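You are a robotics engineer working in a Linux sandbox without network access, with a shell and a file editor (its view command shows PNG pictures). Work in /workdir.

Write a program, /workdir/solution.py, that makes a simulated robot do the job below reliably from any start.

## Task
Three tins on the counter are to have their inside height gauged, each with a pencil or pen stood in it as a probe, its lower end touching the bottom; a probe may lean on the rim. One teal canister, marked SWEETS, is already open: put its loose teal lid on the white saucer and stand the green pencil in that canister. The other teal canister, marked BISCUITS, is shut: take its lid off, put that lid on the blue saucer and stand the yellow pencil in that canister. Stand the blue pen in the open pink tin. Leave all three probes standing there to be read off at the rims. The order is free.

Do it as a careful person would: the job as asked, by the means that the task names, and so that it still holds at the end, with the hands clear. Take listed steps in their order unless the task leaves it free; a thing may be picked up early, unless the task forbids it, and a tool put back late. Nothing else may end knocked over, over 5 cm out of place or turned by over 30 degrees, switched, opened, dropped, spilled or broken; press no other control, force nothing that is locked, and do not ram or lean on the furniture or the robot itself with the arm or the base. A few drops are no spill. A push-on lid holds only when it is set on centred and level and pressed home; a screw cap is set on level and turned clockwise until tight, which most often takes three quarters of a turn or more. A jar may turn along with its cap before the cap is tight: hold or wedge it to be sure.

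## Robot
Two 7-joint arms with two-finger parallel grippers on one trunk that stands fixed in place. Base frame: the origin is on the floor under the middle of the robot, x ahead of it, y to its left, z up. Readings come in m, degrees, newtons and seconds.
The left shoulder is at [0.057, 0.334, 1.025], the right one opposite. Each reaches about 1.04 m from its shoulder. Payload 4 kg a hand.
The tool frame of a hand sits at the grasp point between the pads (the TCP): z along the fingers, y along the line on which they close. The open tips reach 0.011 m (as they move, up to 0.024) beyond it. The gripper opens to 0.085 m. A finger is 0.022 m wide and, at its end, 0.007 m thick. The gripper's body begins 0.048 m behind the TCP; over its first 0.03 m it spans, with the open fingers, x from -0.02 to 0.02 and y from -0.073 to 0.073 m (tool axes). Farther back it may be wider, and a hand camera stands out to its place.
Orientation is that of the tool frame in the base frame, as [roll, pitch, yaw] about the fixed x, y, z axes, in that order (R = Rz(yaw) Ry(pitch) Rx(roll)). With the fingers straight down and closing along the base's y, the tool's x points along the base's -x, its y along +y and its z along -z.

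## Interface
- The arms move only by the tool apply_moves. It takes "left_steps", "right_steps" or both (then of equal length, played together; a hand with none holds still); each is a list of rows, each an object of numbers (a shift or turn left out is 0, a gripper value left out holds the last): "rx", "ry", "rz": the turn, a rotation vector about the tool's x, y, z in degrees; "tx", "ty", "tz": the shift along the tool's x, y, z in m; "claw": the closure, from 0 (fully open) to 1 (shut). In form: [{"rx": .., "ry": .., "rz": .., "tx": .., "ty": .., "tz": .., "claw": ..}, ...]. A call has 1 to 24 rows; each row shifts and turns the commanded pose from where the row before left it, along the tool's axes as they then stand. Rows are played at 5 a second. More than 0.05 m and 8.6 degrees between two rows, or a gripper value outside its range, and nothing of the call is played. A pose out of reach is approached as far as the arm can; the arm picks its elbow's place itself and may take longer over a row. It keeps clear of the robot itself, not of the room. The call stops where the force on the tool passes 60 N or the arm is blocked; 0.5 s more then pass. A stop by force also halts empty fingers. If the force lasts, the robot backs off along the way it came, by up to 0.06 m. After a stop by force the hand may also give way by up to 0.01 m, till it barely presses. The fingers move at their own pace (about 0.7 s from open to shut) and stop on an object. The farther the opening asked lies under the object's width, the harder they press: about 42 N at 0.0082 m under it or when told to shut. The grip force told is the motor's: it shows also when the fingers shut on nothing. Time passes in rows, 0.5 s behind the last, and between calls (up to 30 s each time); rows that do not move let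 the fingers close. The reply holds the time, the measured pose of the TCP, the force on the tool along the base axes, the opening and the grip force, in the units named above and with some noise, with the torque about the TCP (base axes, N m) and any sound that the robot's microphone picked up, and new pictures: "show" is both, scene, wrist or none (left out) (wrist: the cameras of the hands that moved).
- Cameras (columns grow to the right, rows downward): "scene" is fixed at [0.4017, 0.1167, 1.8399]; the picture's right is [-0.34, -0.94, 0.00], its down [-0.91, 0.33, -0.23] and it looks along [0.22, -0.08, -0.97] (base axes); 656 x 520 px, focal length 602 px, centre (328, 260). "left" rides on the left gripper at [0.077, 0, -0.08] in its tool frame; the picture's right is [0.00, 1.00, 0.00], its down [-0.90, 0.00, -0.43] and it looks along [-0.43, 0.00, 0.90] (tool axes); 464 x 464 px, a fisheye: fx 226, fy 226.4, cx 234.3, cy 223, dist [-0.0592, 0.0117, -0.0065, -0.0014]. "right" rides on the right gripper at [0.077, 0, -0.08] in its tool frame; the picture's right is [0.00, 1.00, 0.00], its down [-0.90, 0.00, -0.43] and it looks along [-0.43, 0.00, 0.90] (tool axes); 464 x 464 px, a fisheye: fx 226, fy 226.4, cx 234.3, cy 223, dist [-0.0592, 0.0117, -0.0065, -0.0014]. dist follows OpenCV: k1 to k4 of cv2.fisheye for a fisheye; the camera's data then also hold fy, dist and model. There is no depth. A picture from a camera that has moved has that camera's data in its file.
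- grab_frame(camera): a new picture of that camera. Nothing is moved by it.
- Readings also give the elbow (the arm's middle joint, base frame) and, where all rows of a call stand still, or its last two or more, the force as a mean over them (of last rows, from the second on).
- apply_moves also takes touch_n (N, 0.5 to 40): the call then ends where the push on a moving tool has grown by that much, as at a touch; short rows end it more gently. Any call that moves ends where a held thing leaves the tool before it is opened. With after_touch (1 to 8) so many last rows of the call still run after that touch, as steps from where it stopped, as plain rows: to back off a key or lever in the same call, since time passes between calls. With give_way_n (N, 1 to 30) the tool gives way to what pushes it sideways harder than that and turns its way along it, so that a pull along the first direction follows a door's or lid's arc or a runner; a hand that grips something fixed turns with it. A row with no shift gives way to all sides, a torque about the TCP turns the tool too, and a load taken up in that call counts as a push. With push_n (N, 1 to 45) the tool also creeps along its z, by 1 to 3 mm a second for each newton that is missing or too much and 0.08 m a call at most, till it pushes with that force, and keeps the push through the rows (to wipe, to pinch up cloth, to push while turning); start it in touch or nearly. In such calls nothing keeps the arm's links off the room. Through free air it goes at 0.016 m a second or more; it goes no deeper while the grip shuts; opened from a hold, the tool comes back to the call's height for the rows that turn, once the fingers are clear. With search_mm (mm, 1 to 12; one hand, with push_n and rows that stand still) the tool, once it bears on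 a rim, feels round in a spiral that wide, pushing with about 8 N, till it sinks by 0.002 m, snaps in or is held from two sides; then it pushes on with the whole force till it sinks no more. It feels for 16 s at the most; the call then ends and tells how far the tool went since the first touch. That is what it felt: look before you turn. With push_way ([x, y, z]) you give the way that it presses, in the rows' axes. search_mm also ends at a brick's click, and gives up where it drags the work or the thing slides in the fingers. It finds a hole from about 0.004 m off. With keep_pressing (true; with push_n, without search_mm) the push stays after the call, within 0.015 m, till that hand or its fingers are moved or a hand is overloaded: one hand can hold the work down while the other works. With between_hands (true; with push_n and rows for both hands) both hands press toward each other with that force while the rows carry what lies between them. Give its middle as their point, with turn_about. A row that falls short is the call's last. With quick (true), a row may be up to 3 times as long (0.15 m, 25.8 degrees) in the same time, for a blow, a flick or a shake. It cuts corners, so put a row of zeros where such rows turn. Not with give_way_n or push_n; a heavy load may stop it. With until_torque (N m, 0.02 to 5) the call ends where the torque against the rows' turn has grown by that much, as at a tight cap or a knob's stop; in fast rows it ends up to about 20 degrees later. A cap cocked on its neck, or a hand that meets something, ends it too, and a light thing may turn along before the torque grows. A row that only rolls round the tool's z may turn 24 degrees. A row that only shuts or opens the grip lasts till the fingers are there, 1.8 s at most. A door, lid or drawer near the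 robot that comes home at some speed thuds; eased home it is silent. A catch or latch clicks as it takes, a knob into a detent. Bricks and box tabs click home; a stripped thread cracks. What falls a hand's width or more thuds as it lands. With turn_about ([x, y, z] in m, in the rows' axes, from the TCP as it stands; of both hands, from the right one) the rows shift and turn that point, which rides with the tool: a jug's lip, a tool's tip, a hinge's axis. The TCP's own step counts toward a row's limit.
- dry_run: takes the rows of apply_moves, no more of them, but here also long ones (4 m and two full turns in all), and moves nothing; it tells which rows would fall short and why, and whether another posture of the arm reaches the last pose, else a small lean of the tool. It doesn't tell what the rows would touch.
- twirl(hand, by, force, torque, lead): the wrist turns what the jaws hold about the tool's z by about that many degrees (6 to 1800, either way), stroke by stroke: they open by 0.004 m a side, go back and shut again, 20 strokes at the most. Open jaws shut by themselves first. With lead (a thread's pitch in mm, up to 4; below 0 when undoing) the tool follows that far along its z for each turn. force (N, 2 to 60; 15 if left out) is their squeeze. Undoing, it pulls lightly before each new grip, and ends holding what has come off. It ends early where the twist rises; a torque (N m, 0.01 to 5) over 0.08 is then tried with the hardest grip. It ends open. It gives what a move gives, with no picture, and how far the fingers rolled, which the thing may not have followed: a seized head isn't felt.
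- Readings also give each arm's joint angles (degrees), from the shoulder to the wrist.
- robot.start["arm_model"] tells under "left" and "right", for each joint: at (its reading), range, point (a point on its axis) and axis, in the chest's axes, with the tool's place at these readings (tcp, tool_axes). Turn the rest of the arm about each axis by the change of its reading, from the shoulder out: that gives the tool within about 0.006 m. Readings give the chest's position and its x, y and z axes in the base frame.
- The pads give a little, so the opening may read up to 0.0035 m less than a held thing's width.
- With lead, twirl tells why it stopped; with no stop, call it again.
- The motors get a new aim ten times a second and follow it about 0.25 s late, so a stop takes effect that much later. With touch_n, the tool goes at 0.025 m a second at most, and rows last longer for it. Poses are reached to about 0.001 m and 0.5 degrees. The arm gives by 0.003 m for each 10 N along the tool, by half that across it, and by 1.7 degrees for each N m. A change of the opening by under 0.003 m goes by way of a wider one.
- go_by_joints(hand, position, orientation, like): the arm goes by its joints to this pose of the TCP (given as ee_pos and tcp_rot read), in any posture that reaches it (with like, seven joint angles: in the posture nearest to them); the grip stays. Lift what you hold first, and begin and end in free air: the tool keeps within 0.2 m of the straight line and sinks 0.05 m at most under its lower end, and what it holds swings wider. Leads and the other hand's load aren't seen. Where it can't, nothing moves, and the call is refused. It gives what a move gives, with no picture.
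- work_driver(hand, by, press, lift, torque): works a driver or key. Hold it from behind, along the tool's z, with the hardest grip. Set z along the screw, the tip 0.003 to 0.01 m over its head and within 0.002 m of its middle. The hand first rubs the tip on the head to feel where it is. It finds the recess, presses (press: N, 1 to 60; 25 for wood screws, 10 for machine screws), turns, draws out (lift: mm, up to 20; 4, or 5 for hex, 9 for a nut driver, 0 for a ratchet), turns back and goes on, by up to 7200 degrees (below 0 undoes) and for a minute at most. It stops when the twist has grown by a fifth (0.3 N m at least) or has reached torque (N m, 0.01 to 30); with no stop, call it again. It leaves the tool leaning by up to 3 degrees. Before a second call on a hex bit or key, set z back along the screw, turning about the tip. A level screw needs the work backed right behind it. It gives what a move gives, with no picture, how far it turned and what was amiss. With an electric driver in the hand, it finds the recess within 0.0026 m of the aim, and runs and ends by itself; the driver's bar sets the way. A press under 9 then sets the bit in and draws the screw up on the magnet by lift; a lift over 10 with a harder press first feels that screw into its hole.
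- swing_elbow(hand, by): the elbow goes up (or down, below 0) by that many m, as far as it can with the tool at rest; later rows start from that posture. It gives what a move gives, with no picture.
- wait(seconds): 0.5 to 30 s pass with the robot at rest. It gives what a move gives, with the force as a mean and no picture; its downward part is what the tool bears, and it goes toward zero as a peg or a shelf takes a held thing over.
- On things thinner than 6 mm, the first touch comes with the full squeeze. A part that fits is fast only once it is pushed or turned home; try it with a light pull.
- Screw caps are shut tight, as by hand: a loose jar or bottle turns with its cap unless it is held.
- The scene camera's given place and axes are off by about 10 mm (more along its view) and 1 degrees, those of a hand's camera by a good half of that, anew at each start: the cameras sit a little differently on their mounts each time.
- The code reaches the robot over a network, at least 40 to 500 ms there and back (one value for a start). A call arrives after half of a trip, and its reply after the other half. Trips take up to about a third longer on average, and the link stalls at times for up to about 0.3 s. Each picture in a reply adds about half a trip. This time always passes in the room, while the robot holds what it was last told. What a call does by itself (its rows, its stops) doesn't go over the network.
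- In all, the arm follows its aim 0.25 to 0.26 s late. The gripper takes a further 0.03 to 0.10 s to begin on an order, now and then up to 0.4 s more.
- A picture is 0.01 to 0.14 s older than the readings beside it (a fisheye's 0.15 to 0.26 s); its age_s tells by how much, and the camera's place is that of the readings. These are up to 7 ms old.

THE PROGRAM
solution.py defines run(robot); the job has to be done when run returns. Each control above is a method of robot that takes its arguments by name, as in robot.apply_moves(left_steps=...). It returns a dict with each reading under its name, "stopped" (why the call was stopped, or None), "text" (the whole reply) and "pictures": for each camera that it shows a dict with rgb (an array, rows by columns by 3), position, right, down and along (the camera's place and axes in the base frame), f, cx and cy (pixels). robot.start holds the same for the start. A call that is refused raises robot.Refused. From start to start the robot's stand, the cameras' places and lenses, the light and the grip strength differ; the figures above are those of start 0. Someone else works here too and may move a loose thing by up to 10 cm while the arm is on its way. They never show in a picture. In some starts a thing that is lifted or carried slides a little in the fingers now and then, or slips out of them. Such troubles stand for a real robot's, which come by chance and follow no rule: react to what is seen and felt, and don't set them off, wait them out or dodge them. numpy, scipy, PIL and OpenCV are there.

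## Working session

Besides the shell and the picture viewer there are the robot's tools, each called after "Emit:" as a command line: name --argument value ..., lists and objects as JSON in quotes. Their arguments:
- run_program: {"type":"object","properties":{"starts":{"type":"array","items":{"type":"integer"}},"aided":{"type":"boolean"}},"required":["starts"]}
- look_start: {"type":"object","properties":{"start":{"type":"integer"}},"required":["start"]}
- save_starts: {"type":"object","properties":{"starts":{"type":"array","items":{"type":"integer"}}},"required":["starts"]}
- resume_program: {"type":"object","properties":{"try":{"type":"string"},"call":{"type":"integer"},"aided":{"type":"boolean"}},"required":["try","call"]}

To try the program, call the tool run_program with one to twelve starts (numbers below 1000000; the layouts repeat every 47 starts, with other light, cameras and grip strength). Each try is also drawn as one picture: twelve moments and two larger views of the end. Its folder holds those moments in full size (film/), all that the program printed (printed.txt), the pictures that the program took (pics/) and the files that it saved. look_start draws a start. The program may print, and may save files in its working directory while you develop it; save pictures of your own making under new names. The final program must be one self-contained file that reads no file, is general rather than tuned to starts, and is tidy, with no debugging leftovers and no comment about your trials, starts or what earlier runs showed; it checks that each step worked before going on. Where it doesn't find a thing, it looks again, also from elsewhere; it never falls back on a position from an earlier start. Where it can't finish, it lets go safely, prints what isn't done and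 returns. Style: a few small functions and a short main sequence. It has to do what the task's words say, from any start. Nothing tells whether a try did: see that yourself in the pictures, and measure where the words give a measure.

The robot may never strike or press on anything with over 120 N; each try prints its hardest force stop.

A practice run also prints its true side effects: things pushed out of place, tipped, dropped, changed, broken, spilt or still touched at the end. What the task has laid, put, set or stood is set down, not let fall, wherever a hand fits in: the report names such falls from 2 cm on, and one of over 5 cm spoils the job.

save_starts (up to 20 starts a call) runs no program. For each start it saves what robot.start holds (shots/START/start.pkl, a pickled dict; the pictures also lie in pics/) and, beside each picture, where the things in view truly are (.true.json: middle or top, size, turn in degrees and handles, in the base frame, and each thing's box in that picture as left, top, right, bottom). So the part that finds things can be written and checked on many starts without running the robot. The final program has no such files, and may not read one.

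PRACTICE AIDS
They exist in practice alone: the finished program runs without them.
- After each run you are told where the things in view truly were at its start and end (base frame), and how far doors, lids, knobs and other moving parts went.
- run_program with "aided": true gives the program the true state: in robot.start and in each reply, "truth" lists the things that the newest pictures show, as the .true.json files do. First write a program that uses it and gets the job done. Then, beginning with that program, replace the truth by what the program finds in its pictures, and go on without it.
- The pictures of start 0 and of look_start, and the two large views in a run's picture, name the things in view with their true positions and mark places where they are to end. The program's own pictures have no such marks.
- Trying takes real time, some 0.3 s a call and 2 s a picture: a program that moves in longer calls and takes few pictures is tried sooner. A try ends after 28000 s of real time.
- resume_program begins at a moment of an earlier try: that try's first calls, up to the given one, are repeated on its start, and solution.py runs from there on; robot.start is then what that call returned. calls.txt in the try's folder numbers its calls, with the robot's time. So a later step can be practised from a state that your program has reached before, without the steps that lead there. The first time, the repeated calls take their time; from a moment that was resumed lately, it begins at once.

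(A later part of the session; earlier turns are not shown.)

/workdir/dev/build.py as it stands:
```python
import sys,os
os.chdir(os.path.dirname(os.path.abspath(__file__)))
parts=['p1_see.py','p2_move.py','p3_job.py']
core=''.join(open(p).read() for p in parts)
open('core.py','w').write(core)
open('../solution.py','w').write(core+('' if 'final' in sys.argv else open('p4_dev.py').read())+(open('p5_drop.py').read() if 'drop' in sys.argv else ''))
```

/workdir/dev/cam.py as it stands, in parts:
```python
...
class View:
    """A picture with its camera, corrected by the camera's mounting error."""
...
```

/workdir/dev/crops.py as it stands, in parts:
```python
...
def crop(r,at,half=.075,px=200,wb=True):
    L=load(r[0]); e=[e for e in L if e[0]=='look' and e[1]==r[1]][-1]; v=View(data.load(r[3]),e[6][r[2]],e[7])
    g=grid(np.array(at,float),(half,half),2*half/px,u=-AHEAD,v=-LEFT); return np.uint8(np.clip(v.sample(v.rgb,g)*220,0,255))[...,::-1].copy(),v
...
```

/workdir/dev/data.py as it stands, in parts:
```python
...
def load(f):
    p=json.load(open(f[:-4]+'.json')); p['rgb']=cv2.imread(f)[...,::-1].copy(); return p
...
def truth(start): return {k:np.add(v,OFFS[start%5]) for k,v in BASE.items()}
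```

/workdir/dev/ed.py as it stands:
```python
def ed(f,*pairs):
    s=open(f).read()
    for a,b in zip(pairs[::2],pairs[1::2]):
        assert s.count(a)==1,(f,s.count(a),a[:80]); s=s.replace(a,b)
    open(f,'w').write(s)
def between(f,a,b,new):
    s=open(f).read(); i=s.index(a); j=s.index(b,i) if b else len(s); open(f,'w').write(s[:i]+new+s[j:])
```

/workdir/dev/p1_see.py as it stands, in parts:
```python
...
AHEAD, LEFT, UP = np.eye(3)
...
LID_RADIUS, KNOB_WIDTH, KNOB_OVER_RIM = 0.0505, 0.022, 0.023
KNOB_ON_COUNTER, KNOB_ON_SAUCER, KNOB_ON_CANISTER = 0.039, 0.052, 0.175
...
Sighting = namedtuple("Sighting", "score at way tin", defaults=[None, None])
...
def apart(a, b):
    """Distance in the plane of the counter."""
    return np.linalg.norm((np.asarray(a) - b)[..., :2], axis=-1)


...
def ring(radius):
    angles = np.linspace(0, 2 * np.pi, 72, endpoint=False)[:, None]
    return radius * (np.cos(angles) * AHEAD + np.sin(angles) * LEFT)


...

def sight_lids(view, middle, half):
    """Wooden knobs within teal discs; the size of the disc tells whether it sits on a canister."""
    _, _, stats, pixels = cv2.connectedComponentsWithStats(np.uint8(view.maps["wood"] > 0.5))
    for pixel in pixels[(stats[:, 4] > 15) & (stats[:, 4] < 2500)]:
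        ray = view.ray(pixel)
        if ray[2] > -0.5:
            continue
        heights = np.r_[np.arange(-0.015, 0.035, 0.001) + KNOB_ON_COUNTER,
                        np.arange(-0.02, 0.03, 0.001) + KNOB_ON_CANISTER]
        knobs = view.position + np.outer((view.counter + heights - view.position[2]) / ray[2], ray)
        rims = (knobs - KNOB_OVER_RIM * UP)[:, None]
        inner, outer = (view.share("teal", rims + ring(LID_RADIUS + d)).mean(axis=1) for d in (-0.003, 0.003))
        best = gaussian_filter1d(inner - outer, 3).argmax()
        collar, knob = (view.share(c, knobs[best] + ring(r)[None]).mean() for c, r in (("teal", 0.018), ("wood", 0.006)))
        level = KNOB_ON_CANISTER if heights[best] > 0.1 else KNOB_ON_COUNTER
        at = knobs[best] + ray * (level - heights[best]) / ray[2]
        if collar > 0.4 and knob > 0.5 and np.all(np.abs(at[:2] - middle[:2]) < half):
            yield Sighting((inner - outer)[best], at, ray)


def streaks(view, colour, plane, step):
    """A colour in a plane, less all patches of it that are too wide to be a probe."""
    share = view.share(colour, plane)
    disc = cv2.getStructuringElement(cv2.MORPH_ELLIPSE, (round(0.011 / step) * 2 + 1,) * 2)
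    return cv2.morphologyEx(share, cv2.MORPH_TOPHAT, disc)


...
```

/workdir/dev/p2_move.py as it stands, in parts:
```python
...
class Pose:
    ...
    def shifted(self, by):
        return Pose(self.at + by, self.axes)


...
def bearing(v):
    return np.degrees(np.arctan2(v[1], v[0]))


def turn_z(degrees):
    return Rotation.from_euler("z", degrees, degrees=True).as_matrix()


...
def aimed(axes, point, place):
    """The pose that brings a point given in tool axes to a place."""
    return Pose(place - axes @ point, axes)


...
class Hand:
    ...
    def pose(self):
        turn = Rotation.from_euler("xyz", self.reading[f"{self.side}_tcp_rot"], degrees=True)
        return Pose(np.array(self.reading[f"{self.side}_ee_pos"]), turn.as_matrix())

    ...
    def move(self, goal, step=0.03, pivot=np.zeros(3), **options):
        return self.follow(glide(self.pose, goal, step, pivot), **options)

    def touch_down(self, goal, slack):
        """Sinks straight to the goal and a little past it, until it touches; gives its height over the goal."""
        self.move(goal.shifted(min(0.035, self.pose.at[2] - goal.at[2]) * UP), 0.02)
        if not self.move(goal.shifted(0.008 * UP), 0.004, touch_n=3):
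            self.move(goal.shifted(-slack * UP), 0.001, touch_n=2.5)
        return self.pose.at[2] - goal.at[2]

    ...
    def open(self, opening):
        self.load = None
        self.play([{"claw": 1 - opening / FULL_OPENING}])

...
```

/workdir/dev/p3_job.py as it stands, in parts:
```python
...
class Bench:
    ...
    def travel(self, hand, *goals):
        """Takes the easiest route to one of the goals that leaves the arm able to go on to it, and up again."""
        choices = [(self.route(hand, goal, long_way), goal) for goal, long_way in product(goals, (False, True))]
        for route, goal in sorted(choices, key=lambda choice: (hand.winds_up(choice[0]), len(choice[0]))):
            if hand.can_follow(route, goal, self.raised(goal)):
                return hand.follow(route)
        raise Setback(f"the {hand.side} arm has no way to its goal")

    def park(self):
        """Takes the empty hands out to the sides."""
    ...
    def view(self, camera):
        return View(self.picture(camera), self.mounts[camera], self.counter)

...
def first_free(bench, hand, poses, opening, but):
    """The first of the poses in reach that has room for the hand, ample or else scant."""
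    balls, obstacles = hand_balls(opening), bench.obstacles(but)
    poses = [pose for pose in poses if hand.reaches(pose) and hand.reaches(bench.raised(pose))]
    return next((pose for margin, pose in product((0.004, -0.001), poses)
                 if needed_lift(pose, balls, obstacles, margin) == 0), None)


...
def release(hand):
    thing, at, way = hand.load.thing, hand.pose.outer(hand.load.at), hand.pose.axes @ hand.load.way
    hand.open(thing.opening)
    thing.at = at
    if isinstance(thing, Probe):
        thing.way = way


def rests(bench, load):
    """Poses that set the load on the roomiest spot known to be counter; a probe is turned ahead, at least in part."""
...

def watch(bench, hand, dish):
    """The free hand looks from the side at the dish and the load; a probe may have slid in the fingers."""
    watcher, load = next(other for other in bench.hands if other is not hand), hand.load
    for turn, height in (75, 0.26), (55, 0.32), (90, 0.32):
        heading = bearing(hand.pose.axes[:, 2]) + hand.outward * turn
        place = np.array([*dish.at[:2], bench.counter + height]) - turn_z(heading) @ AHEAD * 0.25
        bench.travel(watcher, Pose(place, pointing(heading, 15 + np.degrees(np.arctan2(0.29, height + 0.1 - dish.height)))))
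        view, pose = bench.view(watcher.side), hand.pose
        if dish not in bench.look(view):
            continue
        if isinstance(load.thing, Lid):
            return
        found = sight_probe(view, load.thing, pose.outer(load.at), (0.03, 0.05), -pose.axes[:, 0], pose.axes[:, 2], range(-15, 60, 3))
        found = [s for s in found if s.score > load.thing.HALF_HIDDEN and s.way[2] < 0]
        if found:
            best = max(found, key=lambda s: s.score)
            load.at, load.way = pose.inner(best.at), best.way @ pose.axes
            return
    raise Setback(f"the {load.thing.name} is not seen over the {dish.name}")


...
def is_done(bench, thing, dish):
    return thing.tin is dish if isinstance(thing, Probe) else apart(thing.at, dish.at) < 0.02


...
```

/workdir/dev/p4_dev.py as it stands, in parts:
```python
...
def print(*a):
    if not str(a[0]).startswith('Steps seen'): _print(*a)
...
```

View /workdir/runs/018_start45/film.png

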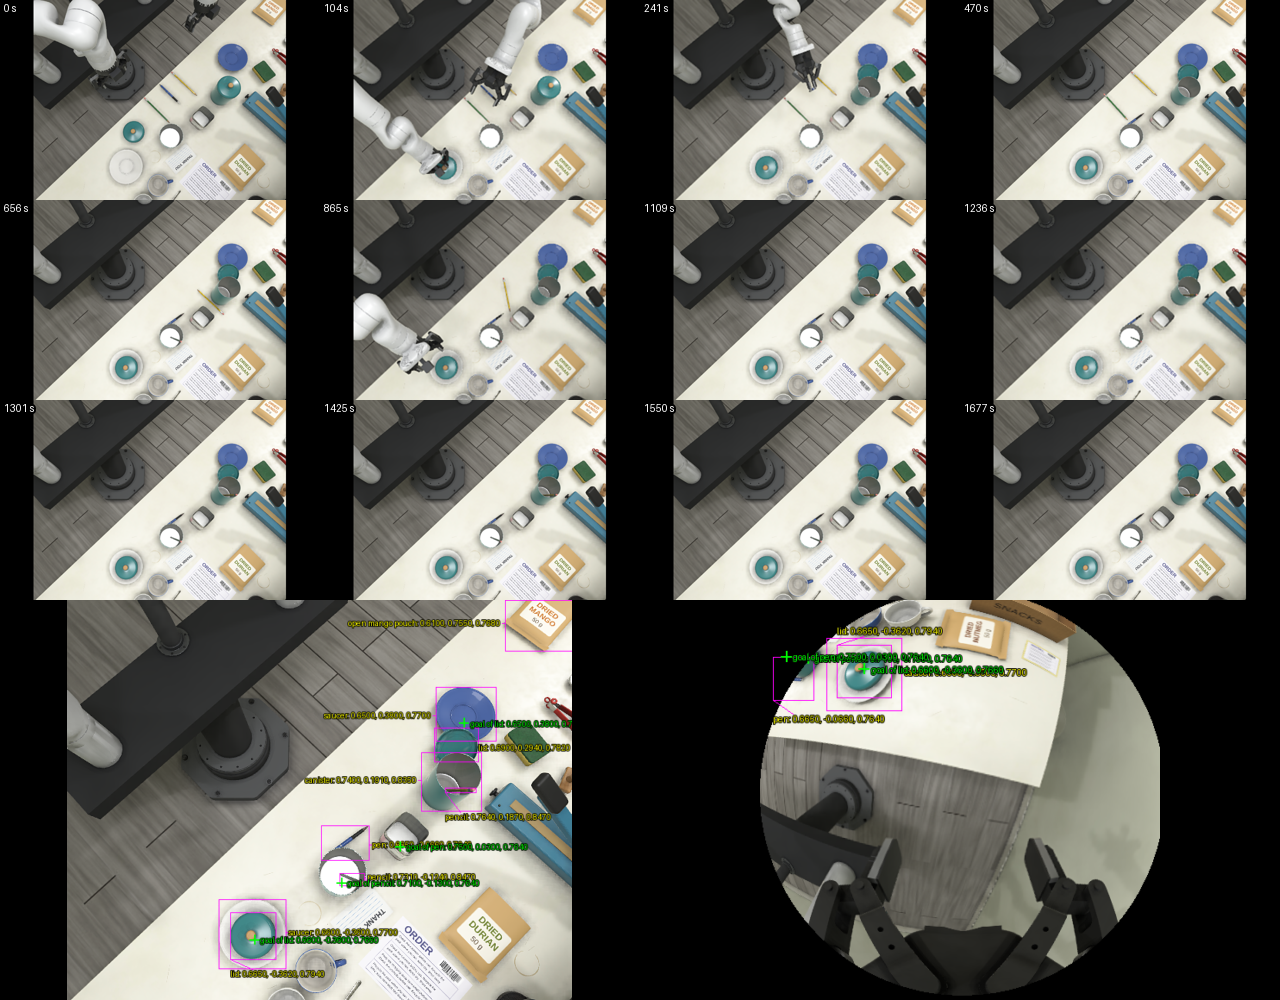

